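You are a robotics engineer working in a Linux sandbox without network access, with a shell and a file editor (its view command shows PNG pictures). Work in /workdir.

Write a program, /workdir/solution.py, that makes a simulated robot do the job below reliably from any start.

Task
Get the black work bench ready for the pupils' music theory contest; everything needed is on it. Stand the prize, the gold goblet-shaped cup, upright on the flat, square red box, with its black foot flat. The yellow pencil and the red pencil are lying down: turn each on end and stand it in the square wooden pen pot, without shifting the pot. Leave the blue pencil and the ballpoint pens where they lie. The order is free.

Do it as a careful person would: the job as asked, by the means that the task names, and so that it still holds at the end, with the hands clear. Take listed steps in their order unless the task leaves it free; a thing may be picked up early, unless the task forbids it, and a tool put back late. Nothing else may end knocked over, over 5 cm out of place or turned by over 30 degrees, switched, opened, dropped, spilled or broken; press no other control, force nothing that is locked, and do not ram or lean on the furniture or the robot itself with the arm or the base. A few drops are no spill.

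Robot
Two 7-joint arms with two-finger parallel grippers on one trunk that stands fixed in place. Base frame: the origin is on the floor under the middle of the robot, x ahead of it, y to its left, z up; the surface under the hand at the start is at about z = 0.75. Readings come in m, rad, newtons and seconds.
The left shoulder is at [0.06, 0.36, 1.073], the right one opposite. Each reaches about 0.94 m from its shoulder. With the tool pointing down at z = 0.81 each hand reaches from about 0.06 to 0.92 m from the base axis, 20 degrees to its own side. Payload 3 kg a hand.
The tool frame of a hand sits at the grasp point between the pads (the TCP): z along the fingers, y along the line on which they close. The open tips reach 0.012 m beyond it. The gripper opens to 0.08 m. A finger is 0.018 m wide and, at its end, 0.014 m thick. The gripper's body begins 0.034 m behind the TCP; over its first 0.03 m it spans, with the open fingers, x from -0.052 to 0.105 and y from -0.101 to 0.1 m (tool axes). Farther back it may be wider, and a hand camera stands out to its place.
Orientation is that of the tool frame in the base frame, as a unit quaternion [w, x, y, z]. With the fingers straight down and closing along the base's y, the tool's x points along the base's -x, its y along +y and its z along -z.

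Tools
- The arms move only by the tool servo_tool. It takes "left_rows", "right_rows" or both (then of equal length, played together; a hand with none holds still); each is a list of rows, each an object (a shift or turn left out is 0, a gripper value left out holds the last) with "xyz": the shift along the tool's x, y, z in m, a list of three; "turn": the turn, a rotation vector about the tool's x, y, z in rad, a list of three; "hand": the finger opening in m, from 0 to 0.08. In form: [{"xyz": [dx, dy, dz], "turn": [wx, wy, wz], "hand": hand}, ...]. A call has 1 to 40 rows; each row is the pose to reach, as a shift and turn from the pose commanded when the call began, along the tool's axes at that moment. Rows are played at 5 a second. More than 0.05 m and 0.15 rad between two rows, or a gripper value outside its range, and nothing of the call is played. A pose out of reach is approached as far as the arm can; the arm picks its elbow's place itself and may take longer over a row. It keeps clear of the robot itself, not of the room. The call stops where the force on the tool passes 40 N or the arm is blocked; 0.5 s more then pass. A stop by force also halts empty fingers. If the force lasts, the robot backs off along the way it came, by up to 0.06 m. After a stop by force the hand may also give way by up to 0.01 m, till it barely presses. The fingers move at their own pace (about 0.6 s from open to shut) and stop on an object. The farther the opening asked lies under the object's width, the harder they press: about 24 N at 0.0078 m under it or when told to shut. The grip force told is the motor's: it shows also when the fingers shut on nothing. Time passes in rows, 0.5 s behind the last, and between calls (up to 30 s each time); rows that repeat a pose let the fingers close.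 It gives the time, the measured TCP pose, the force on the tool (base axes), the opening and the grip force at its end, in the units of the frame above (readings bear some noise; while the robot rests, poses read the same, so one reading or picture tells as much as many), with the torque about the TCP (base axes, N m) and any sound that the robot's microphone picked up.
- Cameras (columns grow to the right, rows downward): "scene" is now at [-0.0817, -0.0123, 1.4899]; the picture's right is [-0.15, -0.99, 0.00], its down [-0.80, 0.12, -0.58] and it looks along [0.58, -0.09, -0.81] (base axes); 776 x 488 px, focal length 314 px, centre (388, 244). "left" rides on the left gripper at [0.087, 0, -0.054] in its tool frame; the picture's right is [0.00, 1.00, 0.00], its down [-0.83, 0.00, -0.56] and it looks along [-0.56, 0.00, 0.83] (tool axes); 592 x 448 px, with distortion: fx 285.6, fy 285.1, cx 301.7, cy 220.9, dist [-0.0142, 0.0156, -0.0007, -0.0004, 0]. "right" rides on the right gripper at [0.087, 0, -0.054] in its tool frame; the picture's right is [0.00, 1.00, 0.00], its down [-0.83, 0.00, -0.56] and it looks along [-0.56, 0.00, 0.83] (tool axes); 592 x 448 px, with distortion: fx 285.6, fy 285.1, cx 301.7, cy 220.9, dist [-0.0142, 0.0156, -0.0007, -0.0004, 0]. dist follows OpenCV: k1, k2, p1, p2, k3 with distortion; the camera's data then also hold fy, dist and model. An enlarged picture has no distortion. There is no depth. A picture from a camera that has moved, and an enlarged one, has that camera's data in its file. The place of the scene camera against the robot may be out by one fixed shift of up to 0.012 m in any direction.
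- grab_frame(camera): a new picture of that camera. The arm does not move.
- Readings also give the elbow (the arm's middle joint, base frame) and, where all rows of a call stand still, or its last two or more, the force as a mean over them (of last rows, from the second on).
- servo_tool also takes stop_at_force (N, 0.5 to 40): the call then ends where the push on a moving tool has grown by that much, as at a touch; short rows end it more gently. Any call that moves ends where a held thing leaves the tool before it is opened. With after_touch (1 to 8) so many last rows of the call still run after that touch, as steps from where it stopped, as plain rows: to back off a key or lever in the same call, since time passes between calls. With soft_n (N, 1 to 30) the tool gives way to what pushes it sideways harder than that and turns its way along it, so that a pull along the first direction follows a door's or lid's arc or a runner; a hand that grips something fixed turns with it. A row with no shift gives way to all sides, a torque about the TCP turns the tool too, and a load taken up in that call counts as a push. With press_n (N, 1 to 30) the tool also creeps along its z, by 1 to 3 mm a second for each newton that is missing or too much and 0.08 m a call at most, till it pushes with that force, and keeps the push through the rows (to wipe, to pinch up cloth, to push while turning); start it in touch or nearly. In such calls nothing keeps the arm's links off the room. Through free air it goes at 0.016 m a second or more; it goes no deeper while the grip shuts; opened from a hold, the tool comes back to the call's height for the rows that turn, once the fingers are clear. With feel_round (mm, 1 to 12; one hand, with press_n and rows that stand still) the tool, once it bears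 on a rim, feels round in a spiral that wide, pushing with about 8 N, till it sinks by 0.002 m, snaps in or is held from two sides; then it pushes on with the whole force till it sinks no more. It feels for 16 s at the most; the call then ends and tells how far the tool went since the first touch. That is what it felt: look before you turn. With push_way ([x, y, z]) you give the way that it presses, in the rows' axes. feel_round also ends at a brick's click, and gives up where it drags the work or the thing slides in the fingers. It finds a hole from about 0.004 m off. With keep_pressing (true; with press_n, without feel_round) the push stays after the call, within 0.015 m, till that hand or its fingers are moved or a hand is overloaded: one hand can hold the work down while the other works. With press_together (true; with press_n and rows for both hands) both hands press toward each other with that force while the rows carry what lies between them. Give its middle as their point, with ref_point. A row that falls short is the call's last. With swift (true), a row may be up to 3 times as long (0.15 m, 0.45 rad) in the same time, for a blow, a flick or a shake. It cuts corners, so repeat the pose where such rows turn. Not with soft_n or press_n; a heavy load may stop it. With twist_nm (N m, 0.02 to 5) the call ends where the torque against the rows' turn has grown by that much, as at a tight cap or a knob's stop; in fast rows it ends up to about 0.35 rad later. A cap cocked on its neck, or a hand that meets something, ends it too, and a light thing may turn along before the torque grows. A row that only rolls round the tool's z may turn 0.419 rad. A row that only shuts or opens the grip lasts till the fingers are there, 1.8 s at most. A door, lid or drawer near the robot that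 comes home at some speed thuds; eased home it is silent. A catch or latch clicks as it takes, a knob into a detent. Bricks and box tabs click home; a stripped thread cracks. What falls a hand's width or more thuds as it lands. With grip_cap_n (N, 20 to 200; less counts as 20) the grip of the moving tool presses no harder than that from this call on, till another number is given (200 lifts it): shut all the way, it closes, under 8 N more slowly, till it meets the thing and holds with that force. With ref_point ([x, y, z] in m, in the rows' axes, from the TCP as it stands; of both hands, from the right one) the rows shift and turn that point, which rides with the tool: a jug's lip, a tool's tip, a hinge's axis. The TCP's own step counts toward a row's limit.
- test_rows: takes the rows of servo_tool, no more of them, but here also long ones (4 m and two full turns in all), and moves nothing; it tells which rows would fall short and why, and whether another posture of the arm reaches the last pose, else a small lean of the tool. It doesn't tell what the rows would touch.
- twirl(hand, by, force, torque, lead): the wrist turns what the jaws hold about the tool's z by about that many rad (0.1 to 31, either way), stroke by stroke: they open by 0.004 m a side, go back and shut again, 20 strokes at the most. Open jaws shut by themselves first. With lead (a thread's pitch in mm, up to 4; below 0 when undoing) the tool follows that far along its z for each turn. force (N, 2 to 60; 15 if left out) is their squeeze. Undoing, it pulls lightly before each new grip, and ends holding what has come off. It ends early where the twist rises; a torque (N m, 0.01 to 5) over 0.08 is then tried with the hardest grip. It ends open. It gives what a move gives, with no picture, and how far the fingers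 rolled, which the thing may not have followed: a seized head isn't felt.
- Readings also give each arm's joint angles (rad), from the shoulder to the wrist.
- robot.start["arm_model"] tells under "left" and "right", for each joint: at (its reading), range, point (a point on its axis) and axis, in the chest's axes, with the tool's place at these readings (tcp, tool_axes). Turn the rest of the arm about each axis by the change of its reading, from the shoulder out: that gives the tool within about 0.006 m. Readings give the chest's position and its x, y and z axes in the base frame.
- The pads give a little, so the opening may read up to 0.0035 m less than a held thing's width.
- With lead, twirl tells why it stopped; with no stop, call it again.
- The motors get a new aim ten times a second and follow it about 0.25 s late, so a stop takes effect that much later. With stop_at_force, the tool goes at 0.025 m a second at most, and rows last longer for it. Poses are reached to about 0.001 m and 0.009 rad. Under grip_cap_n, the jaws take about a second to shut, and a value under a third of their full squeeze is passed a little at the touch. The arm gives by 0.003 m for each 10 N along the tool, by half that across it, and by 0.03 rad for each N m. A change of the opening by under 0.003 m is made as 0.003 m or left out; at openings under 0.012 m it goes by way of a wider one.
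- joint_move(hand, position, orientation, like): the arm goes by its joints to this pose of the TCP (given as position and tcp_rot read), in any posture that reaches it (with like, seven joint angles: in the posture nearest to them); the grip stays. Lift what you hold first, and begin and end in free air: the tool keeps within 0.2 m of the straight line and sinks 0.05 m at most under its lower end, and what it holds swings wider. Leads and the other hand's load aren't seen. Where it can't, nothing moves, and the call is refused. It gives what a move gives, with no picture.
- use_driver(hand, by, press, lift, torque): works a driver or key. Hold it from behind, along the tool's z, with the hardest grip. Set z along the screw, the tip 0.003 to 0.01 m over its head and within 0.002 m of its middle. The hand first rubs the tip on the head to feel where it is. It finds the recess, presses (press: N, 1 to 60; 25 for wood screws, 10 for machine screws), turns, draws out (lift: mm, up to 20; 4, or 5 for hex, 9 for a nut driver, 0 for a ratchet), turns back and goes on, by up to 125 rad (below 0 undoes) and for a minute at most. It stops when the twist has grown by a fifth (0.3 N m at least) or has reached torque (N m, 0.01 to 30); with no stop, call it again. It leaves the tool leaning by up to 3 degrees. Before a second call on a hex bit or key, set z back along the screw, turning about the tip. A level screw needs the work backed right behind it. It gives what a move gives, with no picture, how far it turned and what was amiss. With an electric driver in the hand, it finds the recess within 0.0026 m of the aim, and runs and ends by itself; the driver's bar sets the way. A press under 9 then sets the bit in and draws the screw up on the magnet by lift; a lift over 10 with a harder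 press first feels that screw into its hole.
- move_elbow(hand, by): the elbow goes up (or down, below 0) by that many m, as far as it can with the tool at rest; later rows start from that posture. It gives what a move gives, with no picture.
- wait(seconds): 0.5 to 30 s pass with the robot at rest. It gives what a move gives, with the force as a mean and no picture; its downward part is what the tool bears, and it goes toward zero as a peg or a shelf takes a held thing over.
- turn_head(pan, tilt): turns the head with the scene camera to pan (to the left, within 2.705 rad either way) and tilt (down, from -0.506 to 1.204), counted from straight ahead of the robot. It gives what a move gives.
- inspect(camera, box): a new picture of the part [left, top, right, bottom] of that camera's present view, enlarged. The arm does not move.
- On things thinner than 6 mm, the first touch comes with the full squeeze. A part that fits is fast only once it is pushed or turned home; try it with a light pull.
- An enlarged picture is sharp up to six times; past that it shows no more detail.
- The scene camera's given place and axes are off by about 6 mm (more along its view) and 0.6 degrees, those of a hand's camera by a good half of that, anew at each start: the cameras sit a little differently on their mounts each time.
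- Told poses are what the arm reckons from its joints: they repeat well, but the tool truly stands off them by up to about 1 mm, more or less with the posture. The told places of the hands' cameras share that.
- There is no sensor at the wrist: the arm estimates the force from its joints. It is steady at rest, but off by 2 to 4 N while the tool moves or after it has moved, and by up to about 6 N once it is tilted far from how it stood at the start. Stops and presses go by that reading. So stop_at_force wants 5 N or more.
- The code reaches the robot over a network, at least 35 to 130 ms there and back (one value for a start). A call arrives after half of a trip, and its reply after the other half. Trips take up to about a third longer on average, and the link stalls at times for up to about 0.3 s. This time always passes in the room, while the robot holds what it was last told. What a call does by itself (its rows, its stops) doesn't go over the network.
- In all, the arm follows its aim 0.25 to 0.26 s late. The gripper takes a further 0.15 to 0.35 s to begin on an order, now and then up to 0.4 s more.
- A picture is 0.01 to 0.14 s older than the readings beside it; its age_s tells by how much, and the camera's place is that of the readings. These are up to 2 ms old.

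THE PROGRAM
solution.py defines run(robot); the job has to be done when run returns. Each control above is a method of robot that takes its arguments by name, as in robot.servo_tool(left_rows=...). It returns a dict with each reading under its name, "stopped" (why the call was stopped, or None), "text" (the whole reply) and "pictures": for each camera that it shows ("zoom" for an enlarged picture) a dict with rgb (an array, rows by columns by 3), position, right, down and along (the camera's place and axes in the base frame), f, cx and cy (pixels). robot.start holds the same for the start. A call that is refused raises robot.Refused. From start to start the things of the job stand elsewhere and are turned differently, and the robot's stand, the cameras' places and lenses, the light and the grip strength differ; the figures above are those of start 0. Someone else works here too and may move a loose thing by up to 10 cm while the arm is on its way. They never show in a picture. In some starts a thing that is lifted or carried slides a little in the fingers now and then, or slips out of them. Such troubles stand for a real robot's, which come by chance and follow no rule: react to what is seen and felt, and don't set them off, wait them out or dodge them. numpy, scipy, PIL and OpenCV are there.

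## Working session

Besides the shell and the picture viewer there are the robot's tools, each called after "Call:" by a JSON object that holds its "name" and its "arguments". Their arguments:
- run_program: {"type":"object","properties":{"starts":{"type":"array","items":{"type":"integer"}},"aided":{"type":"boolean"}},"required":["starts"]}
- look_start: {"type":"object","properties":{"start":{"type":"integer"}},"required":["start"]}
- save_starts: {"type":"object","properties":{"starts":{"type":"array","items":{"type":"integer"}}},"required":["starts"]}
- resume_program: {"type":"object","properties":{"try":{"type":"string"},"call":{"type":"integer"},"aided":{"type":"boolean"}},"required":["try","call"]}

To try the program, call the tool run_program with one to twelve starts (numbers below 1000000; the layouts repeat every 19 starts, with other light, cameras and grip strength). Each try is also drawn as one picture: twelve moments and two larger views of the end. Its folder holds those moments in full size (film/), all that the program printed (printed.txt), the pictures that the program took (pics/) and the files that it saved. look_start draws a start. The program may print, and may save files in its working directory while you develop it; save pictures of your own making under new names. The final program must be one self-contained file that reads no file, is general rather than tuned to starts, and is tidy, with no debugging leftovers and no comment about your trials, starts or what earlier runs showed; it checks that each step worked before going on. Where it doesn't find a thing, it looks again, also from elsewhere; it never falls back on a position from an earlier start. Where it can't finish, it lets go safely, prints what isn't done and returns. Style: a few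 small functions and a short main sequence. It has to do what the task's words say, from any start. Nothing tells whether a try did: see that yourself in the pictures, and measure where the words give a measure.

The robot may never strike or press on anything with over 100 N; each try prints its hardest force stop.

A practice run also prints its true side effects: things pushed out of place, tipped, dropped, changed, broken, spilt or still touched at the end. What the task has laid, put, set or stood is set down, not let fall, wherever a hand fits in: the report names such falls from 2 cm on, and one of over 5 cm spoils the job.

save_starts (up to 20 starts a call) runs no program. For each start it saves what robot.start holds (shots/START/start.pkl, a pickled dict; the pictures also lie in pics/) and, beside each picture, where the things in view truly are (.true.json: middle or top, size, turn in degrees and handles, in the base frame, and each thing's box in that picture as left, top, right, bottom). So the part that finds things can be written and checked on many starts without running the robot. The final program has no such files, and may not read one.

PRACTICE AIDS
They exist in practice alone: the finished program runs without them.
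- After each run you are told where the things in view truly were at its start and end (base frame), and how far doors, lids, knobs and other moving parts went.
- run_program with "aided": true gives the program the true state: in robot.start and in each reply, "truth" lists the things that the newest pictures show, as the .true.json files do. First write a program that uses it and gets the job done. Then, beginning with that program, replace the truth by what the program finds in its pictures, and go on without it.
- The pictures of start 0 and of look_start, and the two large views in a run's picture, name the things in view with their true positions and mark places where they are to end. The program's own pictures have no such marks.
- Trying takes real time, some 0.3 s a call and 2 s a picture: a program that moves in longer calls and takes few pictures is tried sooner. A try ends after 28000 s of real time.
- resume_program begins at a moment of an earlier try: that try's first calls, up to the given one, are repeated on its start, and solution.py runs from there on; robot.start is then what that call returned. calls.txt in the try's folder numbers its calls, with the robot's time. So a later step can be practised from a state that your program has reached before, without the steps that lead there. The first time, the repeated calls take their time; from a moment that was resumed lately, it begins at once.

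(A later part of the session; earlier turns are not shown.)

```bash
cd /workdir/dev; cat p1_head.py p2*.py
```

```text
"""Stand the gold cup on the red box, and the yellow and the red pencil in the pen pot.

A hand's pose is (x, y, z, yaw, tilt, roll), angles in degrees: at 0, 0, 0 the fingers point down and
close along y; a tilt above 0 swings the hand's camera down. The pot and the box are given as bodies,
(x, y, z, rotation vector); the cup and the pencils by their two ends, the upper one first.
"""
from contextlib import suppress
from functools import cache
from itertools import combinations, product

import cv2
import numpy as np
from scipy.optimize import least_squares, minimize
from scipy.spatial.transform import Rotation as Rot

UP = np.array([0.0, 0.0, 1.0])
BENCH, ABOVE_ALL = 0.75, 1.02
FOREARM = np.array([0.4, 0.4, 1.25])  # about where the left one begins, with the hand down at the bench
LOW = 0.032  # things up to this height hinder a grasp, but do not lift it
CUP_H, CUP_R, FOOT_W, FOOT_R = 0.2, 0.036, 0.062, 0.044
BOX_H, BOX_HALF = 0.035, 0.045
POT_H, POT_HALF, POT_WALL = 0.09, 0.0425, 0.005
PENCIL_W, PAINT, CONE = 0.007, 0.14, 0.02  # a pencil's width, its painted length and its bare tip
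OPEN, PENCIL_LOOSE, PENCIL_OPENING, PENCIL_RELEASE = 0.08, 0.012, 0.02, 0.036
PENCIL_FOOT, PENCIL_SLOPE = 0.026, 0.05  # along each side of the pot, from its middle
THINGS = {"pot": "the pen pot", "box": "the red box", "cup": "the cup",
          "yellow": "the yellow pencil", "red": "the red pencil"}
ATTEMPTS = 10

# hue range in degrees, saturation range, and the chroma from which a pixel counts in full
COLOURS = {"red": ((-14, 11), (0.3, 0.95), 0.2), "yellow": ((37, 72), (0.3, 0.95), 0.25),
           "gold": ((18, 54), (0.55, 1.2), 0.05), "wood": ((13, 34), (0.3, 0.8), 0.02)}

# poses of the left hand, mirrored for the right one; the last is out of the other hand's way
VIEWPOINTS = np.array([[0.52, 0.15, 1.13, 0, 5, 0], [0.68, 0.16, 1.1, -80, -30, 0],
                       [0.76, 0.14, 1.12, -165, -30, 0], [0.66, 0.36, 1.13, -90, 5, 0]])


class Retry(Exception):
    """A step did not work out."""


class Cramped(Retry):
    """A hand cannot get at a thing where it is."""


def require(condition, problem, kind=Retry):
    if not condition:
        raise kind(problem)


def best_first(costs_and_options):
    return [option for _, option in sorted(costs_and_options, key=lambda pair: pair[0])]


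# ---------------------------------------------------------------- geometry

def unit(v):
    return v / (np.linalg.norm(v, axis=-1, keepdims=True) + 1e-12)


def distance(a, b):
    return np.linalg.norm(a - b, axis=-1)


def alike(pose, other, gap, angle):
    return distance(pose[:3], other[:3]) < gap and distance(pose[3:], other[3:]) < angle


def heading(way):
    return np.degrees(np.arctan2(way[1], way[0]))


def lean(ends):
    """How many degrees a long thing is off upright."""
    return np.degrees(np.arccos(np.clip(unit(ends[0] - ends[1])[2], -1, 1)))


def lattice(low, high, step):
    """Points that fill a cuboid."""
    ticks = [np.linspace(a, b, int((b - a) / step + 1.5)) for a, b in zip(low, high)]
    return np.stack(np.meshgrid(*ticks), -1).reshape(-1, len(low))


def block(half, low, high, step):
    return lattice((-half, -half, low), (half, half, high), step)


def rings(*radii_and_heights):
    turns = np.linspace(0, 2 * np.pi, 32, endpoint=False)
    return np.array([(r * np.cos(a), r * np.sin(a), z) for r, z in radii_and_heights for a in turns])


def placed(points, body):
    return Rot.from_rotvec(body[3:]).apply(points) + body[:3]


def body_along(ends):
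    """The body at the first end whose z axis points away from the second."""
    return np.r_[ends[0], Rot.align_vectors([ends[0] - ends[1]], [UP])[0].as_rotvec()]


def attitude(pose):
    return Rot.from_euler("ZXY", [pose[3], pose[5], 180 - pose[4]], degrees=True)


def in_base(points, pose):
    return attitude(pose).apply(points) + pose[:3]


def in_hand(points, pose):
    return attitude(pose).inv().apply(points - pose[:3])


def raised(pose, by):
    return pose + [0, 0, by, 0, 0, 0]


@cache
def hand_shape(opening):
    """Fingers, body, rear box, camera and wrist, as points in the tool's axes."""
    finger = lattice((-0.009, opening / 2, -0.034), (0.009, opening / 2 + 0.014, 0.012), 0.004)
    return np.vstack([finger, finger * [1, -1, 1], lattice((-0.022, -0.102, -0.1), (0.022, 0.102, -0.034), 0.008),
                      lattice((-0.052, -0.02, -0.085), (-0.03, 0.02, -0.05), 0.008),
                      lattice((0.07, -0.016, -0.075), (0.105, 0.016, -0.042), 0.008), block(0.042, -0.2, -0.1, 0.014)])


@cache
def wrist_shape():
    """The drum of the last joint but one, with x toward the forearm."""
    return rings(*product([0.052], np.arange(-0.13, 0.06, 0.008)))[:, [0, 2, 1]] + [0.088, 0, -0.207]


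def solid(name, thing):
    """Points that fill a thing."""
    if name == "box":
        return placed(block(BOX_HALF, 0, BOX_H, 0.003), thing)
    if name == "pot":
        points = block(POT_HALF, 0, POT_H, 0.0025)
        return placed(points[np.abs(points[:, :2]).max(1) > POT_HALF - POT_WALL - 0.001], thing)
    points = block(FOOT_R, -CUP_H, 0, 0.004) if name == "cup" else block(0.002, -PAINT - CONE, CONE, 0.002)
    return placed(points[np.hypot(points[:, 0], points[:, 1]) <= FOOT_R], body_along(thing))


class Relief:
    """The height of whatever stands on the bench, on a grid."""
    CELL, CORNER, SHAPE = 0.002, np.array([0.1, -0.8]), (550, 800)

    def __init__(self, points):
        self.heights = {0: np.zeros(self.SHAPE, np.float32)}
        np.maximum.at(self.heights[0], self.cells(points), points[:, 2])

    def cells(self, points):
        cells = np.rint((points[:, :2] - self.CORNER) / self.CELL).astype(int)
        return tuple(np.clip(cells, 0, np.array(self.SHAPE) - 1).T)

    def under(self, points, margin):
        """The height of what stands below each point, with a margin all round it."""
        if margin not in self.heights:
            disc = cv2.getStructuringElement(cv2.MORPH_ELLIPSE, (2 * round(margin / self.CELL) + 1,) * 2)
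            self.heights[margin] = cv2.dilate(self.heights[0], disc)
        return self.heights[margin][self.cells(points)] + margin

    def room(self, points):
        """The widest margin with which points can come straight down to where they are."""
        margins = 0.02, 0.012, 0.008, 0.004, 0.002
        return next((margin for margin in margins if all(points[:, 2] > self.under(points, margin))), 0)


# ---------------------------------------------------------------- pictures and their calibration

def band(x, low, high, soft):
    return np.clip(np.minimum(x - low, high - x) / soft + 0.5, 0, 1)


def colour_maps(picture):
    """How much each pixel of the white-balanced picture looks like each thing."""
    rgb = cv2.GaussianBlur(picture.astype(np.float32) / 255, (0, 0), 0.7)
    greys = rgb[(rgb.max(2) > 0.08) & (rgb.max(2) < 0.5) & (rgb.min(2) > 0.65 * rgb.max(2))]
    if len(greys) > 500:
        rgb /= np.median(greys / greys.mean(1, keepdims=True), 0)
    hue, sat, val = cv2.split(cv2.cvtColor(rgb, cv2.COLOR_RGB2HSV))
    maps = {name: band((hue + 180) % 360 - 180, *hues, 5) * band(sat, *sats, 0.12) * np.minimum(sat * val / chroma, 1)
            for name, (hues, sats, chroma) in COLOURS.items()}
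    return dict(maps, grey=rgb.mean(2), warm=(rgb[..., 0] - rgb[..., 2]) / (rgb[..., 0] + rgb[..., 2] + 0.15),
                clutter=np.maximum(sat * val / 0.15, (val - np.median(val)) / 0.35))


class View:
    """An undistorted picture with its camera's pose."""

    def __init__(self, camera, picture, error):
        self.camera, self.maps = camera, colour_maps(picture["rgb"])
        self.f, self.centre = picture["f"], np.array([picture["cx"], picture["cy"]]) - 0.5
        self.told = np.array(picture["position"]), np.array([picture[k] for k in ("right", "down", "along")])
        self.correct(error)

    def correct(self, error):
        """Allow for a mounting error: a shift and a turn in the camera's own axes."""
        self.origin = self.told[0] + error[:3] @ self.told[1]
        self.axes = Rot.from_rotvec(error[3:]).as_matrix() @ self.told[1]

    def project(self, points):
        local = (points - self.origin) @ self.axes.T
        return local[..., :2] / np.maximum(local[..., 2:], 1e-3) * self.f + self.centre

    def rays(self, pixels):
        return unit((pixels - self.centre) / self.f @ self.axes[:2] + self.axes[2])

    def at_height(self, pixels, z):
        rays = self.rays(pixels)
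        return self.origin + rays * ((z - self.origin[2]) / rays[:, 2])[..., None]

    def read(self, name, pixels):
        """Values of a map at pixels; NaN outside the picture."""
        rows = pixels.astype(np.float32).reshape(-1, pixels.shape[-2], 2)
        return cv2.remap(self.maps[name], rows, None, cv2.INTER_LINEAR, borderValue=np.nan).reshape(pixels.shape[:-1])

    def sample(self, name, points):
        return self.read(name, self.project(points))


def bench_grid(step, height):
    x, y = np.meshgrid(np.arange(0.25, 1.05, step), np.arange(-0.62, 0.5, step))
    return np.dstack([x, y, np.full_like(x, BENCH + height)])


def cluttered(views, plane):
    """Where most views show something else than bare bench."""
    votes = np.array([view.sample("clutter", plane) for view in views])
    return (votes > 0.5).sum(0) > 0.68 * np.isfinite(votes).sum(0)


def from_above(view, plane):
    """The fine detail of a picture laid on a plane, and where the picture covers the plane."""
    top = view.sample("grey", plane)
    covered, top = np.uint8(np.isfinite(top)), cv2.GaussianBlur(np.nan_to_num(top), (0, 0), 1.0)
    detail = top - cv2.GaussianBlur(top, (0, 0), 8)
    detail /= np.sqrt(cv2.GaussianBlur(detail ** 2, (0, 0), 12)) + 0.02
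    return np.uint8(np.clip(128 + 50 * detail, 0, 255)), cv2.erode(covered, np.ones((21, 21)))


def matches(views, step):
    """For each pair of views, the pixels that show the same details, and which of them are bare bench."""
    plane = bench_grid(step, 0.008)
    bare = cv2.dilate(np.uint8(cluttered(views, plane)), np.ones((round(0.041 / step),) * 2)) == 0
    for (a, top_a, cover_a), (b, top_b, cover_b) in combinations([(v, *from_above(v, plane)) for v in views], 2):
        here = cv2.goodFeaturesToTrack(top_a, 300, 0.03, 8, mask=cover_a & cover_b, blockSize=7)
        if here is None:
            continue
        there, _, error = cv2.calcOpticalFlowPyrLK(top_a, top_b, here, None, winSize=(17, 17), maxLevel=2)
        back = cv2.calcOpticalFlowPyrLK(top_b, top_a, there, None, winSize=(17, 17), maxLevel=2)[0]
        good = (distance(back, here)[:, 0] < 0.3) & (error[:, 0] < 16)
        points = [plane[0, 0] + step * cells[good, 0] @ np.eye(2, 3) for cells in (here, there)]
        yield a, a.project(points[0]), b, b.project(points[1]), bare.T[tuple(here[good, 0].astype(int).T)]


def match_errors(a, pixels_a, b, pixels_b, bare):
    """How far the rays of matched pixels miss each other; for bare bench also on the bench's plane."""
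    gaps = unit(np.cross(a.rays(pixels_a), b.rays(pixels_b))) @ (b.origin - a.origin)
    return np.r_[gaps, (a.at_height(pixels_a, BENCH) - b.at_height(pixels_b, BENCH))[bare, :2].ravel()]


def calibrate(views):
    """The mounting error of each camera: the one that makes the rays of coarse, then of fine details meet."""
    cameras, usual = sorted({view.camera for view in views}), np.array([0.004, 0.004, 0.008, 0.008, 0.008, 0.008])

    def misfit(x, pairs, scale):
        for view in views:
            view.correct(x.reshape(-1, 6)[cameras.index(view.camera)] * usual)
        errors = np.concatenate([match_errors(*pair) for pair in pairs]) / scale
        return np.r_[np.sign(errors) * np.sqrt(np.log1p(errors ** 2)), x]

    x = np.zeros(6 * len(cameras))
    for step, scale in ((0.003, 0.003), (0.001, 0.0006)):
        x = least_squares(misfit, x, args=[list(matches(views, step)), scale], ftol=1e-5).x
    return dict(zip(cameras, x.reshape(-1, 6) * usual))
```

```bash
cd /workdir/dev; cat p3*.py p4*.py
```

```text
# ---------------------------------------------------------------- finding things

# a body's colour and its convex parts, each with the weight of its outline
LOOKS = {"pot": ("wood", [(block(POT_HALF, 0, POT_H, 0.07), 1)]),
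         "box": ("red", [(block(BOX_HALF, 0, BOX_H, 0.07), 1)]),
         "cup": ("gold", [(rings((CUP_R, 0), (0.0305, -0.078), (0.006, -0.1)), 0.7),
                          (rings((0.0055, -0.1), (0.0055, -0.155)), 0.15),
                          (rings((0.0055, -0.155), (0.02, -0.165)), 0.15)])}
# which of a body's six numbers a fit may change, and how readily
SLIDING, TURNING, FREE = np.array([[1, 1, 0, 0, 0, 0], [1, 1, 0, 0, 0, 20], [1, 1, 1, 15, 15, 0]])


def climb(score, x, steps):
    """The parameters near x with the best score; those whose step is 0 stay as they are."""
    moves = np.diag(steps)[np.nonzero(steps)]
    options = {"initial_simplex": np.eye(len(moves) + 1, len(moves), -1), "xatol": 0.05, "fatol": 2e-3}
    best = minimize(lambda k: -score(x + k @ moves), np.zeros(len(moves)), method="Nelder-Mead", options=options)
    return x + best.x @ moves


def contrast(corners, view, colour, reach):
    """How much more of a colour lies within reach inside a convex outline than outside it."""
    hull = cv2.convexHull(view.project(corners).astype(np.float32))[:, 0].astype(float)
    hull = np.vstack([hull, hull[:1]])
    length = np.r_[0, np.cumsum(distance(hull[1:], hull[:-1]))]
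    edge = np.column_stack([np.interp(np.linspace(0, length[-1], 121), length, hull[:, k]) for k in (0, 1)])
    along = np.diff(edge, axis=0)
    out = unit(along[:, ::-1] * [1, -1]) * max(1.5, reach * view.f / distance(corners[0], view.origin))
    values = view.read(colour, edge[:-1] + along / 2 + np.linspace(-1, 1, 6)[:, None, None] * out)
    return np.nansum(values[:3].mean(0) - values[3:].mean(0)) / 120


def outline_fits(parts, body, views, colour, reach):
    parts = [(placed(corners, body), weight) for corners, weight in parts]
    return np.array([sum(weight * contrast(part, view, colour, reach) for part, weight in parts) for view in views])


def refine(parts, body, freedom, views, colour, reach):
    """Fit a body's outline to the views, the near ones above all."""
    weights = np.array([0.4 / distance(view.origin, body[:3]) for view in views])
    return climb(lambda b: weights @ outline_fits(parts, b, views, colour, reach), body, freedom * reach)


def polish(name, body, freedom, views):
    """The exact pose of a body that is roughly known, and how well each view shows it."""
    colour, parts = LOOKS[name]
    for channel, reach in ((colour, 0.008), ("warm", 0.004), ("warm", 0.002)):
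        body = refine(parts, body, freedom, views, channel, reach)
    return body, outline_fits(parts, body, views, colour, 0.008)


def search(name, views, postures, freedom, near=None):
    """Like polish, from a search in each (height, rotation) over the whole bench or near a place."""
    colour, (main, *_), guesses = *LOOKS[name], []
    inside = np.random.default_rng(0).dirichlet(np.full(len(main[0]), 2 / len(main[0])), 30) @ main[0]
    for height, rotation in postures:
        spots = bench_grid(0.012, height).reshape(-1, 3)
        spots = spots if near is None else spots[distance(spots[:, :2], near[:2]) < 0.13]
        points = spots[:, None] + Rot.from_rotvec(rotation).apply(inside)
        samples = np.hstack([view.sample(colour, points) for view in views])
        cover = np.nansum(samples, 1) / (np.isfinite(samples).sum(1) + len(inside))
        for _ in range(3):
            spot = spots[cover.argmax()]
            cover[distance(spots, spot) < 0.06] = -1
            guesses.append(np.r_[spot, rotation])
        guesses += [] if near is None else [np.r_[near[:2], spot[2], rotation]]

    def fit(body):
        return np.sort(outline_fits([main], body, views, colour, 0.02))[-3:].sum()

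    guesses = sorted(guesses, key=fit)[-5 if near is None else -2:]
    best = max((refine([main], body, freedom, views, colour, 0.015) for body in guesses), key=fit)
    return polish(name, best, freedom, views)


def shown(fits, views=2):
    """Whether one view shows a thing clearly, and so many at least in part."""
    return max(fits) > 0.35 and sorted(fits)[-views] > 0.15


def find_square(name, views, last):
    """The pot or the box, near where it was last seen or else anywhere.

    A slight change of place counts by half, and not at all where a single view shows it."""
    if last is not None:
        body, fits = search(name, views, [(0, last[3:]), (0, last[3:] + 0.8 * UP)], TURNING, near=last)
        body[5] -= np.pi / 2 * round((body[5] - last[5]) / (np.pi / 2))
        if alike(body, last, 0.008, 0.2) and shown(1.4 * fits, views=1):
            return (body + last) / 2 if shown(fits) else last
        if shown(fits, views=1):
            return body
    body, fits = search(name, views, [(0, 0 * UP), (0, 0.8 * UP)], TURNING)
    return body if shown(fits) else None


def find_cup(views, last, held):
    """The middles of the cup's rim and of its sole, whether it stands, lies or is held."""
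    def ends(body):
        return placed(np.outer([0, -CUP_H], UP), body)

    if held:
        body, fits = polish("cup", body_along(last), FREE, views)
        return ends(body) if shown(1.5 * fits) else None
    upright = [(CUP_H + level, 0 * UP) for level in (0, BOX_H)]
    if last is not None:
        as_before = (upright, SLIDING) if lean(last) < 10 else ([(last[0, 2] - BENCH, body_along(last)[3:])], FREE)
        body, fits = search("cup", views, *as_before, near=last[0])
        if fits.mean() > 0.24:
            return ends(body)
    fallen = [(height, angle * np.array([np.cos(way), np.sin(way), 0]))
              for height, angle in ((0.036, 1.55), (0.15, 0.85)) for way in np.arange(8) * np.pi / 4]
    body, fits = search("cup", views, upright, SLIDING)
    other, other_fits = search("cup", views, fallen + upright, FREE)
    if np.linalg.norm(fits) < 0.8 * np.linalg.norm(other_fits) and ends(other)[:, 2].min() > BENCH - 0.01:
        body, fits = other, other_fits
    return ends(body) if shown(1.2 * fits) else None


def stripe(ends, view, colour, held):
    """How much of each segment (..., 2, 3) is a stripe of a colour, with a bonus where that ends with it.

    The end that may be hidden counts less: the upper one in a hand, the lower one in the pot."""
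    axis, ticks = np.diff(ends, axis=-2), np.r_[-0.04, -0.02, -0.007, 0.007, 0.02, 0.04]
    points = ends[..., :1, :] + np.r_[np.linspace(0.02, 0.98, 30), ticks, 1 - ticks][:, None] * axis
    side = unit(np.cross(axis, points - view.origin))
    left, *on, right = (view.sample(colour, points + d * side) for d in (-0.008, -0.003, 0, 0.003, 0.008))
    values = np.mean(on, 0) - np.maximum(left, right)
    steps = values[..., 30:].reshape(*values.shape[:-1], 2, 6) @ np.sign(ticks) / 3
    weights = 0.12 + 0.08 * unit(axis)[..., 2] * ([1, -1] if held else [-1, 1])
    return np.nansum(values[..., :30], -1) / 30 + np.nansum(weights * steps, -1)


def slender_patches(view, colour):
    """The pixels at both ends of the longest slender patches of a colour."""
    patches = []
    for outline in cv2.findContours(np.uint8(view.maps[colour] > 0.4), cv2.RETR_EXTERNAL, cv2.CHAIN_APPROX_NONE)[0]:
        middle = outline[:, 0].mean(0)
        axes = np.linalg.svd(outline[:, 0] - middle, full_matrices=False)[2]
        spread = (outline[:, 0] - middle) @ axes.T
        if np.ptp(spread[:, 0]) > max(12, 2.5 * np.ptp(spread[:, -1])):
            patches.append(middle + np.outer([spread[:, 0].min(), spread[:, 0].max()], axes[0]))
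    return sorted(patches, key=lambda ends: -distance(*ends))[:5]


def find_pencil(colour, views, last, held):
    """Both ends of a pencil's paint, whether it lies, stands or is held."""
    def fit(ends):
        low = ends[..., 2].min(-1) - BENCH
        sunk, afloat = np.maximum(0, -low), 0 if held else np.clip(low - 0.03, 0, 0.06)
        return sum(stripe(ends, view, colour, held) for view in views) - 50 * sunk - 2 * len(views) * afloat

    def whole(ends):
        return ends.mean(0) + np.outer([-PAINT / 2, PAINT / 2], unit(ends[1] - ends[0]))

    def slid(ends):
        options = ends + np.linspace(-0.6, 0.6, 57)[:, None, None] * (ends[1] - ends[0])
        return options[fit(options).argmax()]

    def settled(ends):
        return whole(climb(lambda x: fit(whole(x.reshape(2, 3))), ends.ravel(), [0.003] * 6).reshape(2, 3))

    heights, guesses = lattice([BENCH] * 2, [ABOVE_ALL] * 2, 0.006), [] if last is None else [slid(settled(last))]
    for view, patch in ((view, patch) for view in views for patch in slender_patches(view, colour)):
        pieces = view.at_height(patch, heights)
        pieces = pieces[distance(pieces[:, 0], pieces[:, 1]) < PAINT + CONE]
        guesses += [slid(whole(pieces[fit(pieces).argmax()]))] if len(pieces) else []
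    if guesses:
        ends = settled(slid(settled(max(guesses, key=fit))))
        if shown([1.5 * stripe(ends, view, colour, held) for view in views]):
            return np.maximum(ends[np.argsort(-ends[:, 2])], [-np.inf, -np.inf, BENCH + 0.0035])
    return None


def find(name, views, last=None, held=False):
    """A thing's place in these views, or None."""
    if name == "cup":
        return find_cup(views, last, held)
    return find_square(name, views, last) if name in LOOKS else find_pencil(name, views, last, held)


# ---------------------------------------------------------------- the robot

class Arm:
    """One arm. Its moves raise Retry where they end otherwise than asked."""

    def __init__(self, robot, side):
        self.robot, self.side, self.reading = robot, side, robot.start
        self.sign, self.posture = 1 if side == "left" else -1, self.read("joint angles").tolist()
        self.load = self.load_ends = self.picked_at = None

    def read(self, name):
        return np.array(self.reading[f"{self.side}_{name}"])

    def pose_of(self, position, rotation):
        """A pose, with its yaw within the range of this wrist."""
        yaw, roll, pitch = rotation.as_euler("ZXY", degrees=True)
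        return np.r_[position, (yaw + 180 + 50 * self.sign) % 360 - 180 - 50 * self.sign, -pitch % 360 - 180, roll]

    @property
    def pose(self):
        return self.pose_of(self.read("position"), Rot.from_quat(np.roll(self.read("tcp_rot"), -1)))

    def viewpoint(self, number):
        return VIEWPOINTS[number] * [1, self.sign, 1, self.sign, 1, 1]

    def rows(self, poses):
        """Poses as rows, counted from where the hand is."""
        here, back = self.pose[:3], attitude(self.pose).inv()
        return {f"{self.side}_rows": [{"xyz": back.apply(pose[:3] - here).tolist(),
                                       "turn": (back * attitude(pose)).as_rotvec().tolist()} for pose in poses]}

    def reaches(self, *poses):
        """Whether the arm could go through these poses from where it is, short of the ends of its yaw range."""
        if any(abs(pose[3] + 50 * self.sign) > 165 for pose in poses):
            return False
        legs = [np.linspace(a, b, 5)[1:] for a, b in zip((self.pose, *poses), poses)]
        try:
            return "fall short" not in self.robot.test_rows(**self.rows(np.vstack(legs)))["text"]
        except self.robot.Refused:
            return False

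    def play(self, poses, **options):
        """Play poses as rows, and tell why they were stopped, if they were."""
        for first in range(0, len(poses), 40):
            try:
                self.reading = self.robot.servo_tool(**self.rows(poses[first:first + 40]), **options)
            except self.robot.Refused as refusal:
                raise Retry(refusal)
            if self.reading["stopped"]:
                return self.reading["stopped"]
        require(distance(self.pose[:3], poses[-1, :3]) < 0.006, f"the {self.side} hand fell short")
        return None

    def move(self, *poses, pace=1.0):
        """Move through poses, starting and ending gently."""
        path = np.vstack([self.pose, *poses])
        legs = np.maximum(distance(path[1:, :3], path[:-1, :3]) / 0.03, distance(path[1:, 3:], path[:-1, 3:]) / 7)
        if legs.sum() > 0.04:
            marks, count = np.r_[0, np.cumsum(legs)], int(legs.sum() / pace) + 3
            steps = np.cumsum([min(k + 1, count - k, 3) for k in range(count)])
            ticks = steps / steps[-1] * marks[-1]
            stopped = self.play(np.column_stack([np.interp(ticks, marks, part) for part in path.T]))
            require(not stopped, stopped)

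    def creep(self, goal, step):
        """Go to a pose, ever more slowly, and tell whether something was in the way; a touch has to be felt twice."""
        for _ in range(6):
            start = self.pose
            to_go = np.linspace(1, 0, int(distance(start[:3], goal[:3]) / step) + 4)[1:] ** 1.6
            stopped = self.play(goal + np.outer(to_go, start - goal), stop_at_force=7)
            require(not stopped or "force on the tool" in stopped, stopped)
            if not stopped or distance(self.pose[:3], start[:3]) < 0.002:
                break
        return bool(stopped)

    def descend(self, goal):
        self.creep(goal, 0.005)
        require(distance(self.pose[:3], goal[:3]) < 0.004, f"something is in the way of the {self.side} hand", Cramped)

    def touch_down(self, depth):
        return self.creep(raised(self.pose, -depth), 0.0015)

    def shape(self):
        """The hand with what it holds, as points in the tool's axes."""
        hand = hand_shape(float(self.read("grip_width")))
        return np.vstack([hand, solid(self.load, self.load_ends)]) if self.load else hand

    def bulk(self, pose, opening):
        """The empty hand at a pose, with the wrist, which stands out toward the forearm and bulges to its right."""
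        toward = heading(in_hand(FOREARM * [1, self.sign, 1], pose))
        wrist = Rot.from_rotvec(toward * UP, degrees=True).apply(wrist_shape())
        return in_base(np.vstack([hand_shape(opening), wrist]), pose)

    def route(self, goal, floor):
        """The straight way to a pose or above it, raised wherever a part would be below floor(points)."""
        shape, start = self.shape(), self.pose
        steps = max(distance(start[:3], goal[:3]) / 0.01, distance(start[3:], goal[3:]) / 4)
        path = np.linspace(start, goal, int(steps) + 2)
        for pose in path:
            points = in_base(shape, pose)
            pose[2] += max(0, (floor(points) - points[:, 2]).max())
        ticks = np.arange(len(path))
        path[:, 2] = (path[:, 2] - 0.01 * np.maximum(0, np.abs(ticks - ticks[:, None]) - 1)).max(1)
        return path

    def travel(self, goal):
        """Up, across above everything, and down."""
        self.move(*self.route(goal, lambda points: ABOVE_ALL), goal)

    def carry(self, goal, relief, extra=0.0):
        """Lift, then go to a pose or above it, clear of all that stands on the way; with the cup, low and slowly."""
        margin, pace = (0.012 + extra, 0.6) if self.load == "cup" else (0.03 + extra, 1.0)
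        path = self.route(goal, lambda points: np.maximum(relief.under(points, margin), BENCH + margin))
        for part in (path[:1], path[1:]):
            self.move(*part, pace=pace)

    def fingers(self, opening):
        self.reading = self.robot.servo_tool(**{f"{self.side}_rows": [{"hand": opening}] * 2})
        self.load = None

    def grasp(self, name, ends, width):
        opening = max(0.0, width - 0.011)
        self.fingers(opening)
        self.widths = opening + 0.003, width + 0.004
        self.load, self.load_ends, self.picked_at = name, in_hand(ends, self.pose), self.pose
        require(self.holding, f"the {self.side} hand got no good hold", Cramped)

    @property
    def holding(self):
        return self.load and self.widths[0] < self.read("grip_width") < self.widths[1]

    def release(self):
        """Let go; of a pencil in two steps, so that it tips gently against its support and its foot stays put."""
        for opening in [OPEN] if self.load == "cup" else [PENCIL_LOOSE, PENCIL_RELEASE]:
            self.fingers(opening)

    def withdraw(self):
        self.move(np.r_[in_base(-0.06 * UP, self.pose), self.pose[3:]], pace=0.45)

    def put_back(self, relief):
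        """Set down whatever is still held where it came from."""
        if self.holding:
            with suppress(Retry):
                self.carry(self.picked_at, relief, extra=0.028)
            with suppress(Retry):
                self.creep(np.r_[self.pose[:2], self.picked_at[2] - 0.002, self.pose[3:]], 0.004)
        if self.load:
            self.release()

    def park(self):
        """Rise, and go out of the way in the arm's first posture."""
        goal = self.viewpoint(-1)
        with suppress(Retry):
            self.travel(np.r_[self.pose[:2], max(self.pose[2], 1.12), self.pose[3:]])
        with suppress(self.robot.Refused):
            self.reading = self.robot.joint_move(hand=self.side, position=goal[:3].tolist(), like=self.posture,
                                                 orientation=np.roll(attitude(goal).as_quat(), 1).tolist())
        with suppress(Retry):
            self.travel(goal)


class Rig:
    """Both arms, the three cameras, and where the things were last seen."""

    def __init__(self, robot):
        self.robot, self.left, self.right = robot, Arm(robot, "left"), Arm(robot, "right")
        self.errors = dict.fromkeys(("scene", "left", "right"), np.zeros(6))
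        self.places, self.clutter, self.tried, self.attempts = {}, None, [], dict.fromkeys(THINGS, 0)
        robot.turn_head(pan=0.0, tilt=0.8)

    def view(self, camera):
        """A new, enlarged picture: all that a hand's camera sees, or the scene camera's part with the bench."""
        first = self.robot.start["pictures"][camera]
        box = [0, 0, *first["rgb"].shape[1::-1]]
        if camera == "scene":
            box = np.int_([first["cx"], first["cy"]] * 2 + first["f"] * np.array([-0.6, -0.42, 0.6, 0.33])).tolist()
        return View(camera, self.robot.inspect(camera=camera, box=box)["pictures"]["zoom"], self.errors[camera])

    def place(self, name):
        require(name in self.places, f"{THINGS[name]} is not in view")
        return self.places[name]

    def penalty(self, pose):
        """The cost of trying a pose like those that have not helped."""
        return 8 * sum(alike(pose[:4], other[:4], 0.01, 20) for other in self.tried)

    def look(self, *names, held=None, also=()):
        """Find these things anew without moving, and also some others if they are in view."""
        views = [self.view(camera) for camera in self.errors]
        for name in (*names, *also):
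            found = find(name, views, self.places.get(name), name == held)
            require(found is not None or name in also, f"{THINGS[name]} is not in view")
            if found is not None:
                self.places[name] = found

    def look_at_load(self, arm, target):
        """See how the load sits in the hand, and where its target is."""
        self.places[arm.load] = expected = in_base(arm.load_ends, arm.pose)
        self.look(arm.load, target, held=arm.load)
        ends = nearest_first(self.places[arm.load], expected[0])
        require(distance(ends[0], arm.pose[:3]) < 0.06, f"{THINGS[arm.load]} is not in the hand")
        arm.load_ends = in_hand(ends, arm.pose)

    def take_stock(self, views):
        found = {name: find(name, views, self.places.get(name)) for name in THINGS}
        self.places = {name: place for name, place in found.items() if place is not None}

    def map_clutter(self, views):
        """Note where anything else lies about: that counts as 3 cm high, or as 1 cm where it is as thin as a pencil."""
        plane, self.clutter = bench_grid(Relief.CELL, 0.004), np.empty((0, 3))
        unknown = self.relief().under(plane.reshape(-1, 3), 0.006) < BENCH
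        mask = cluttered(views, plane) & unknown.reshape(plane.shape[:2])
        plane[..., 2] = BENCH + 0.01 + 0.02 * cv2.dilate(cv2.erode(np.uint8(mask), np.ones((7, 7))), np.ones((13, 13)))
        self.clutter = plane[mask]

    def relief(self, but=None, over=-1.0):
        """The relief of everything but one thing, as far as it is over some height."""
        points = np.vstack([self.clutter] + [solid(name, place) for name, place in self.places.items() if name != but])
        return Relief(points[points[:, 2] > BENCH + over])

    def overview(self):
        """Find everything anew, with the hands out of the way."""
        self.left.park()
        self.right.park()
        self.take_stock([self.view(camera) for camera in self.errors])

    def survey(self):
        """Look from many sides, and calibrate the cameras on these pictures."""
        views = []
        self.left.park()
        self.right.park()
        for arm in (self.left, self.right):
            for number in range(len(VIEWPOINTS) - 1):
                with suppress(Retry):
                    arm.travel(arm.viewpoint(number))
                views.append(self.view(arm.side))
            arm.park()
            views.append(self.view(arm.side))
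        views.append(self.view("scene"))
        self.errors.update(calibrate(views))
        self.take_stock(views)
        self.map_clutter(views)

    def line_up(self, arm, target, plan, height):
        """Bring the load to a height above the pose that plan() gives, till a new look at it and its target agrees."""
        goal = plan()
        for _ in range(5):
            arm.carry(raised(goal, height), self.relief(but=arm.load))
            self.look_at_load(arm, target)
            goal, before = plan(), goal
            if alike(goal, before, 0.01, 6):
                arm.move(raised(goal, height))
                return goal
        raise Retry("the looks do not agree")
```

```bash
cd /workdir/dev; cat p5_task.py
```

```text
# ---------------------------------------------------------------- grasping and placing

def nearest_first(ends, point):
    return ends[np.argsort(distance(ends, point))]


def grasp_along(arm, ends, inset, slant, side):
    """The pose that takes a long thing some way from its first end, slanting out over that end.

    With side 1 the hand's camera is toward that end, with -1 toward the other."""
    way = unit(ends[1] - ends[0])
    return arm.pose_of(ends[0] + inset * way, attitude([0, 0, 0, heading(side * way), side * slant, 0]))


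def bringing(arm, pose, ends, place, way, swing=0):
    """The pose that puts the second of a load's ends (in the tool's axes) at a place, and the first a given way."""
    ends, turn = in_base(ends, pose), Rot.from_rotvec(UP * swing, degrees=True)
    turn = Rot.align_vectors([way], [turn.apply(unit(ends[0] - ends[1]))])[0] * turn
    return arm.pose_of(place + turn.apply(pose[:3] - ends[1]), turn * attitude(pose))


# ---------------------------------------------------------------- the cup

def cup_stands(rig, name):
    cup = rig.place(name)
    return lean(cup) < 5 and distance(cup[1], rig.place("box")[:3] + BOX_H * UP) < 0.015


def on_box(rig, arm, pose, ends):
    return bringing(arm, pose, ends, rig.place("box")[:3] + BOX_H * UP, UP)


def take_cup(rig, arm, planned, width=2 * CUP_R):
    """Grasp the cup as planned, following it where new looks show it elsewhere."""
    def grasp():
        rim, sole = rig.place("cup")
        pose = bringing(arm, planned, ends, sole, rim - sole)
        require(distance(pose[3:], planned[3:]) < 10, "the planned grasp no longer fits the cup")
        return pose

    ends = in_hand(rig.place("cup"), planned)
    arm.fingers(OPEN)
    arm.travel(raised(planned, 0.075))
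    rig.look("cup")
    arm.carry(raised(grasp(), 0.075), rig.relief(but="cup"))
    arm.descend(grasp())
    rig.look("cup", also=["box", "pot"])
    require(distance(grasp()[:3], arm.pose[:3]) < 0.008, "the cup is not between the fingers")
    arm.grasp("cup", rig.place("cup"), width)


def swing_up(arm, pose, cup):
    """The poses that turn a fallen cup upright about its sole."""
    ways = np.linspace(unit(cup[0] - cup[1]), UP, 7)
    return [bringing(arm, pose, in_hand(cup, pose), cup[1] + 0.006 * UP, way) for way in ways]


def grasp_on_fallen(rig, arm, cup, bowl):
    """A grasp on a fallen cup's foot, or one on its bowl that can stand it on the box; None if there is none."""
    inset, angles = (0.012, (45, 60, 75)) if bowl else (CUP_H - 0.017, [90])
    tall = rig.relief(but="cup", over=LOW)
    for angle, side in product(angles, (-1, 1)):
        pose = raised(grasp_along(arm, cup, inset, lean(cup) - angle, side), 0.006)
        then = [*swing_up(arm, pose, cup), on_box(rig, arm, pose, in_hand(cup, pose))] if bowl else []
        room = min(tall.room(arm.bulk(step, OPEN)) for step in (pose, *then))
        if room >= 0.004 and arm.reaches(raised(pose, 0.25), pose, *then):
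            return pose
    return None


def free_cup(rig, arm):
    """Take a fallen cup by its foot, and lay it down nearby where its bowl can be grasped."""
    cup, relief = rig.place("cup"), rig.relief(but="cup")
    way, grasp = unit((cup[0] - cup[1]) * [1, 1, 0]), grasp_on_fallen(rig, arm, cup, bowl=False)
    require(grasp is not None, "no grasp on the fallen cup has room and is in reach")
    for shift in sorted(lattice((0, -0.2), (0.2, 0.2), 0.02), key=np.linalg.norm):
        laid = np.r_[cup[1, :2] + shift, BENCH + FOOT_W / 2] + np.outer([CUP_H, 0], way)
        if relief.room(solid("cup", laid)) >= 0.008 and grasp_on_fallen(rig, arm, laid, bowl=True) is not None:
            take_cup(rig, arm, grasp, FOOT_W)
            arm.picked_at = bringing(arm, arm.pose, arm.load_ends, laid[1], way)
            arm.put_back(relief)
            return


def right_cup(rig, arm):
    """Take a fallen cup by its bowl, and turn it upright."""
    grasp = grasp_on_fallen(rig, arm, rig.place("cup"), bowl=True)
    if grasp is None:
        free_cup(rig, arm)
        raise Cramped("no grasp on the fallen cup's bowl had room and was in reach")
    take_cup(rig, arm, grasp)
    arm.move(*swing_up(arm, arm.pose, rig.place("cup")), pace=0.5)


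def fetch_cup(rig, arm):
    """Take the standing cup's bowl from above, carry it low, and lift it beside the box."""
    take_cup(rig, arm, np.r_[rig.place("cup")[0] - 0.024 * UP, 0, 0, 0])
    *way, rise = (on_box(rig, arm, arm.pose, arm.load_ends) - arm.pose)[:3]
    beside_box = arm.pose + np.r_[np.multiply(way, max(0, 1 - 0.125 / np.hypot(*way))), rise + 0.017, 0, 0, 0]
    arm.carry(raised(beside_box, -BOX_H), rig.relief(but="cup"))
    arm.move(beside_box, pace=0.5)


def place_cup(rig, name):
    """Bring the cup over the box, line its foot up, and set it down by touch."""
    arm = rig.right
    (fetch_cup if lean(rig.place(name)) < 10 else right_cup)(rig, arm)
    rig.look_at_load(arm, "box")
    goal = rig.line_up(arm, "box", lambda: on_box(rig, arm, arm.pose, arm.load_ends), 0.017)
    require(arm.touch_down(0.027) and abs(arm.pose[2] - goal[2]) < 0.009, "the cup did not come down on the box")
    arm.release()
    arm.withdraw()


# ---------------------------------------------------------------- the pencils

def pencil_stands(rig, name):
    """Whether a pencil is in the pot and steep; one that keeps sliding may at last lean across it."""
    (top, foot), pot = rig.place(name), rig.place("pot")
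    if lean(rig.place(name)) > (21 if rig.attempts[name] < 7 else 55) or foot[2] > BENCH + 0.05:
        return False
    at_rim = foot + (top - foot) * (BENCH + 0.8 * POT_H - foot[2]) / (top[2] - foot[2])
    return np.abs(Rot.from_rotvec(-pot[3:]).apply(at_rim - pot[:3])[:2]).max() < POT_HALF - 0.002


def corners_of_pot(rig, arm, pose, ends, relief):
    """Poses that stand a held pencil in a free corner of the pot, leaning into it a little; the best first."""
    options, pot, hand, pencil = [], rig.place("pot"), hand_shape(PENCIL_RELEASE), solid("pencil", ends)
    for corner, yaw in product(range(4), range(-210, 111, 15)):
        out = Rot.from_rotvec(pot[3:] + corner * np.pi / 2 * UP).apply([1, 1, 0])
        foot = pot[:3] + PENCIL_FOOT * out + POT_WALL * UP
        goal = bringing(arm, pose, ends, foot, UP + PENCIL_SLOPE * out, yaw - pose[3])
        fingers = attitude(goal).apply(UP)
        awkward = np.hypot(*fingers[:2]) * abs(heading(fingers) + 75)
        shaft = in_base(pencil, goal)
        if awkward < 50 and fingers[2] < -0.05 and relief.room(shaft[shaft[:, 2] > BENCH + POT_H / 2]):
            room, swing = relief.room(in_base(hand, goal)), abs(yaw - pose[3])
            there = distance(goal[:2], pose[:2]) < 0.015 and swing < 7
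            cost = awkward / 8 + swing / 60 + rig.penalty(np.r_[foot, 0]) - out[0] - 600 * room - 6 * there
            if room >= 0.004:
                options.append((cost, goal))
    return best_first(options)


def grasp_on_pencil(arm, relief, ends, *style):
    """A grasp along a pencil, kept above the relief and above what the pencil lies on."""
    pose = grasp_along(arm, ends, *style)
    hand = in_base(np.vstack([hand_shape(0), hand_shape(PENCIL_OPENING)]), pose)
    bed = pose[2] - 0.0035 if lean(ends) > 70 and pose[2] > BENCH + 0.009 else BENCH
    return raised(pose, max(0, (np.maximum(relief.under(hand, 0.002) + 1e-4, bed) - hand[:, 2]).max()))


def pencil_grasps(rig, arm, pencil, relief, tall):
    """The grasps that have room and let the hand stand a pencil up, as (cost, (ends, inset, slant, side))."""
    insets, slants = (0.012, 0.004, 0.026, 0.04), (15, 24, 8, -10, -35, 35, 45)
    for ends, *style in product((pencil, pencil[::-1]), insets, slants, (1, -1)):
        pose, (inset, slant, side) = grasp_on_pencil(arm, tall, ends, *style), style
        angle, hand = lean(ends) - slant, arm.bulk(pose, PENCIL_OPENING)
        in_pads = np.abs(in_hand(ends[0] + inset * unit(ends[1] - ends[0]), pose) - 0.002 * UP).max() < 0.009
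        room = in_pads and tall.room(hand)
        if room and angle < 85 and lean(ends) < 100 and (inset + CONE) * np.cos(np.radians(angle)) < 0.028:
            yield (abs(angle - 75) / 5 + 150 * abs(inset - 0.012) + 30 * pose[0] + abs(pose[3]) / 50 + rig.penalty(pose)
                   - 3000 * min(relief.room(hand), 0.004) - 500 * min(room, 0.012)), (ends, *style)


def choose_grasp(rig, arm, name):
    """The best grasp from which the arm also reaches the pot."""
    relief, tall = rig.relief(but=name), rig.relief(but=name, over=LOW)
    for ends, *style in best_first(pencil_grasps(rig, arm, rig.place(name), relief, tall)):
        pose = grasp_on_pencil(arm, tall, ends, *style)
        way = [raised(pose, 0.25), pose]
        if arm.reaches(*way):
            goals = corners_of_pot(rig, arm, pose, in_hand(ends, pose), relief)
            for goal in {round(goal[3] / 15): goal for goal in goals}.values():
                if arm.reaches(*way, raised(pose, 0.05), raised(goal, 0.12), goal):
                    return ends, style
    raise Cramped(f"no grasp on {THINGS[name]} has room and is in reach")


def take_pencil(rig, arm, name):
    """Grasp a pencil near one end, looking again on the way down."""
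    ends, style = choose_grasp(rig, arm, name)
    grasp = grasp_on_pencil(arm, rig.relief(but=name, over=LOW), ends, *style)
    rig.tried.append(grasp)
    arm.fingers(PENCIL_OPENING)
    arm.travel(raised(grasp, 0.14))
    for height in (0.04, 0):
        rig.look(name, also=["pot"])
        ends = nearest_first(rig.place(name), ends[0])
        grasp, before = grasp_on_pencil(arm, rig.relief(but=name, over=LOW), ends, *style), grasp
        require(alike(grasp, before, 0.015, 15), f"the planned grasp no longer fits {THINGS[name]}")
        arm.move(np.r_[grasp[:2], arm.pose[2], grasp[3:]])
        arm.descend(raised(grasp, height))
    arm.grasp(name, ends, PENCIL_W)
    rig.tried.pop()


def strokes(arm, pencil):
    """Ways to push a lying pencil with the shut fingers: aslant at an end, or sideways with their lower edge.

    Each is the hand's poses and the places through which the pencil goes."""
    half, spots = (pencil[1] - pencil[0]) * [0.5, 0.5, 0], np.linspace(-1, 1, 30)[:, None]
    along, shaft = unit(half), pencil.mean(0) + spots * half
    styles = [*product((0, -0.9, 0.9), (22, -22), [0]), *product((-1.07, 1.07), [0], (-90, 90))]
    for (spot, tilt, turn), across, length in product(styles, np.outer([1, -1], np.cross(along, UP)), (0.025, 0.045)):
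        way, run_up = (across, 0.0055) if tilt else (unit(across - np.sign(spot) * along), 0.035)
        rotation = attitude([0, 0, 0, heading(-way if tilt > 0 else way) + turn, tilt, 0])
        contact = np.r_[(pencil.mean(0) + spot * half)[:2], BENCH + 0.002]
        pose = arm.pose_of(contact - rotation.apply([0.009 * np.sign(tilt), 0, 0.012]), rotation)
        poses = pose + np.outer(np.linspace(-run_up, length - 0.01, 8), np.r_[way, 0, 0, 0])
        shift = (way @ along) * along + (way @ across) * across * (1 + 1.5 * spot * spots) / (1 + 1.5 * spot ** 2)
        yield poses, np.linspace(shaft, shaft + length * shift, 10)


def nudge_pencil(rig, arm, name):
    """Push a pencil to where it is best to grasp, without sweeping it or the hand into anything."""
    relief, tall, hand, options = rig.relief(but=name), rig.relief(but=name, over=LOW), hand_shape(0), []
    for poses, sweep in strokes(arm, rig.place(name)):
        hits = np.array([relief.under(shaft, 0.004) > BENCH for shaft in sweep])
        upper = hand[hand[:, 2] < (-0.03 if abs(poses[0, 4]) > 1 else 1)]
        if not np.any(hits & ~hits[0] & (distance(sweep, sweep[0]) > 0.008)) and all(
                tall.room(in_base(hand, pose)) and relief.room(in_base(upper, pose)) for pose in poses):
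            grasps = pencil_grasps(rig, arm, sweep[-1, [0, -1]], relief, tall)
            options.append((min((cost for cost, _ in grasps), default=50) + rig.penalty(poses[0]), poses))
    for start, *_, end in best_first(options):
        if arm.reaches(raised(start, 0.1), start, end):
            rig.tried.append(start)
            arm.fingers(0.0)
            arm.carry(start, rig.relief())
            arm.creep(start, 0.003)
            require(arm.pose[2] < start[2] + 0.006, f"the fingers cannot get beside {THINGS[name]}")
            arm.creep(arm.pose + end - start, 0.003)
            return


def stand_pencil(rig, name):
    """Turn a pencil on end and lower it to the pot's floor, while the other hand's camera watches."""
    def in_pot():
        for goal in corners_of_pot(rig, arm, arm.pose, arm.load_ends, rig.relief(but=name)):
            if arm.reaches(raised(arm.pose, 0.05), raised(goal, 0.12), goal):
                return goal
        raise Retry(f"the hand has no room to stand {THINGS[name]} in the pot")

    arm, (x, y) = rig.left, rig.place("pot")[:2]
    rig.right.travel(np.array([x + 0.08, min(y, *rig.place(name)[:, 1]) - 0.24, 1.14, 90, 0, 0]))
    try:
        take_pencil(rig, arm, name)
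    except Cramped:
        if rig.place(name)[0, 2] < BENCH + 0.025:
            arm.fingers(PENCIL_OPENING)
            arm.park()
            rig.look(name, also=["pot"])
            nudge_pencil(rig, arm, name)
        raise
    goal = rig.line_up(arm, "pot", in_pot, POT_H + CONE + 0.008)
    arm.descend(raised(goal, CONE + 0.008))
    require(arm.touch_down(CONE + 0.03) and arm.holding, f"{THINGS[name]} did not reach the pot's floor")
    rig.tried.append(np.r_[in_base(arm.load_ends, goal)[1], 0])
    arm.release()
    arm.withdraw()


# ---------------------------------------------------------------- the job

JOBS = {"cup": (place_cup, cup_stands), "red": (stand_pencil, pencil_stands), "yellow": (stand_pencil, pencil_stands)}


def is_done(rig, name):
    try:
        return JOBS[name][1](rig, name)
    except Retry:
        return False


def attempt(rig, name):
    """Do one job and check it; after any trouble, empty the hands and look at everything anew."""
    done = [other for other in JOBS if is_done(rig, other)] + [name]
    rig.attempts[name] += 1
    try:
        JOBS[name][0](rig, name)
        rig.overview()
        for other in done:
            require(is_done(rig, other), f"{THINGS[other]} is not seen in its place")
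    except Retry as problem:
        print(f"While placing {THINGS[name]}: {problem}")
        for arm in (rig.left, rig.right):
            arm.put_back(rig.relief(but=arm.load))
        rig.survey()


def run(robot):
    """Survey the bench, and take the jobs in turn until each is seen to be done or has had its attempts."""
    rig = Rig(robot)
    rig.survey()
    while todo := [name for name in JOBS if rig.attempts[name] < ATTEMPTS and not is_done(rig, name)]:
        attempt(rig, min(todo, key=lambda name: rig.attempts[name] // 3))
    undone = [THINGS[name] for name in JOBS if not is_done(rig, name)]
    print("Not in place: " + ", ".join(undone) if undone else "All in place.")
```

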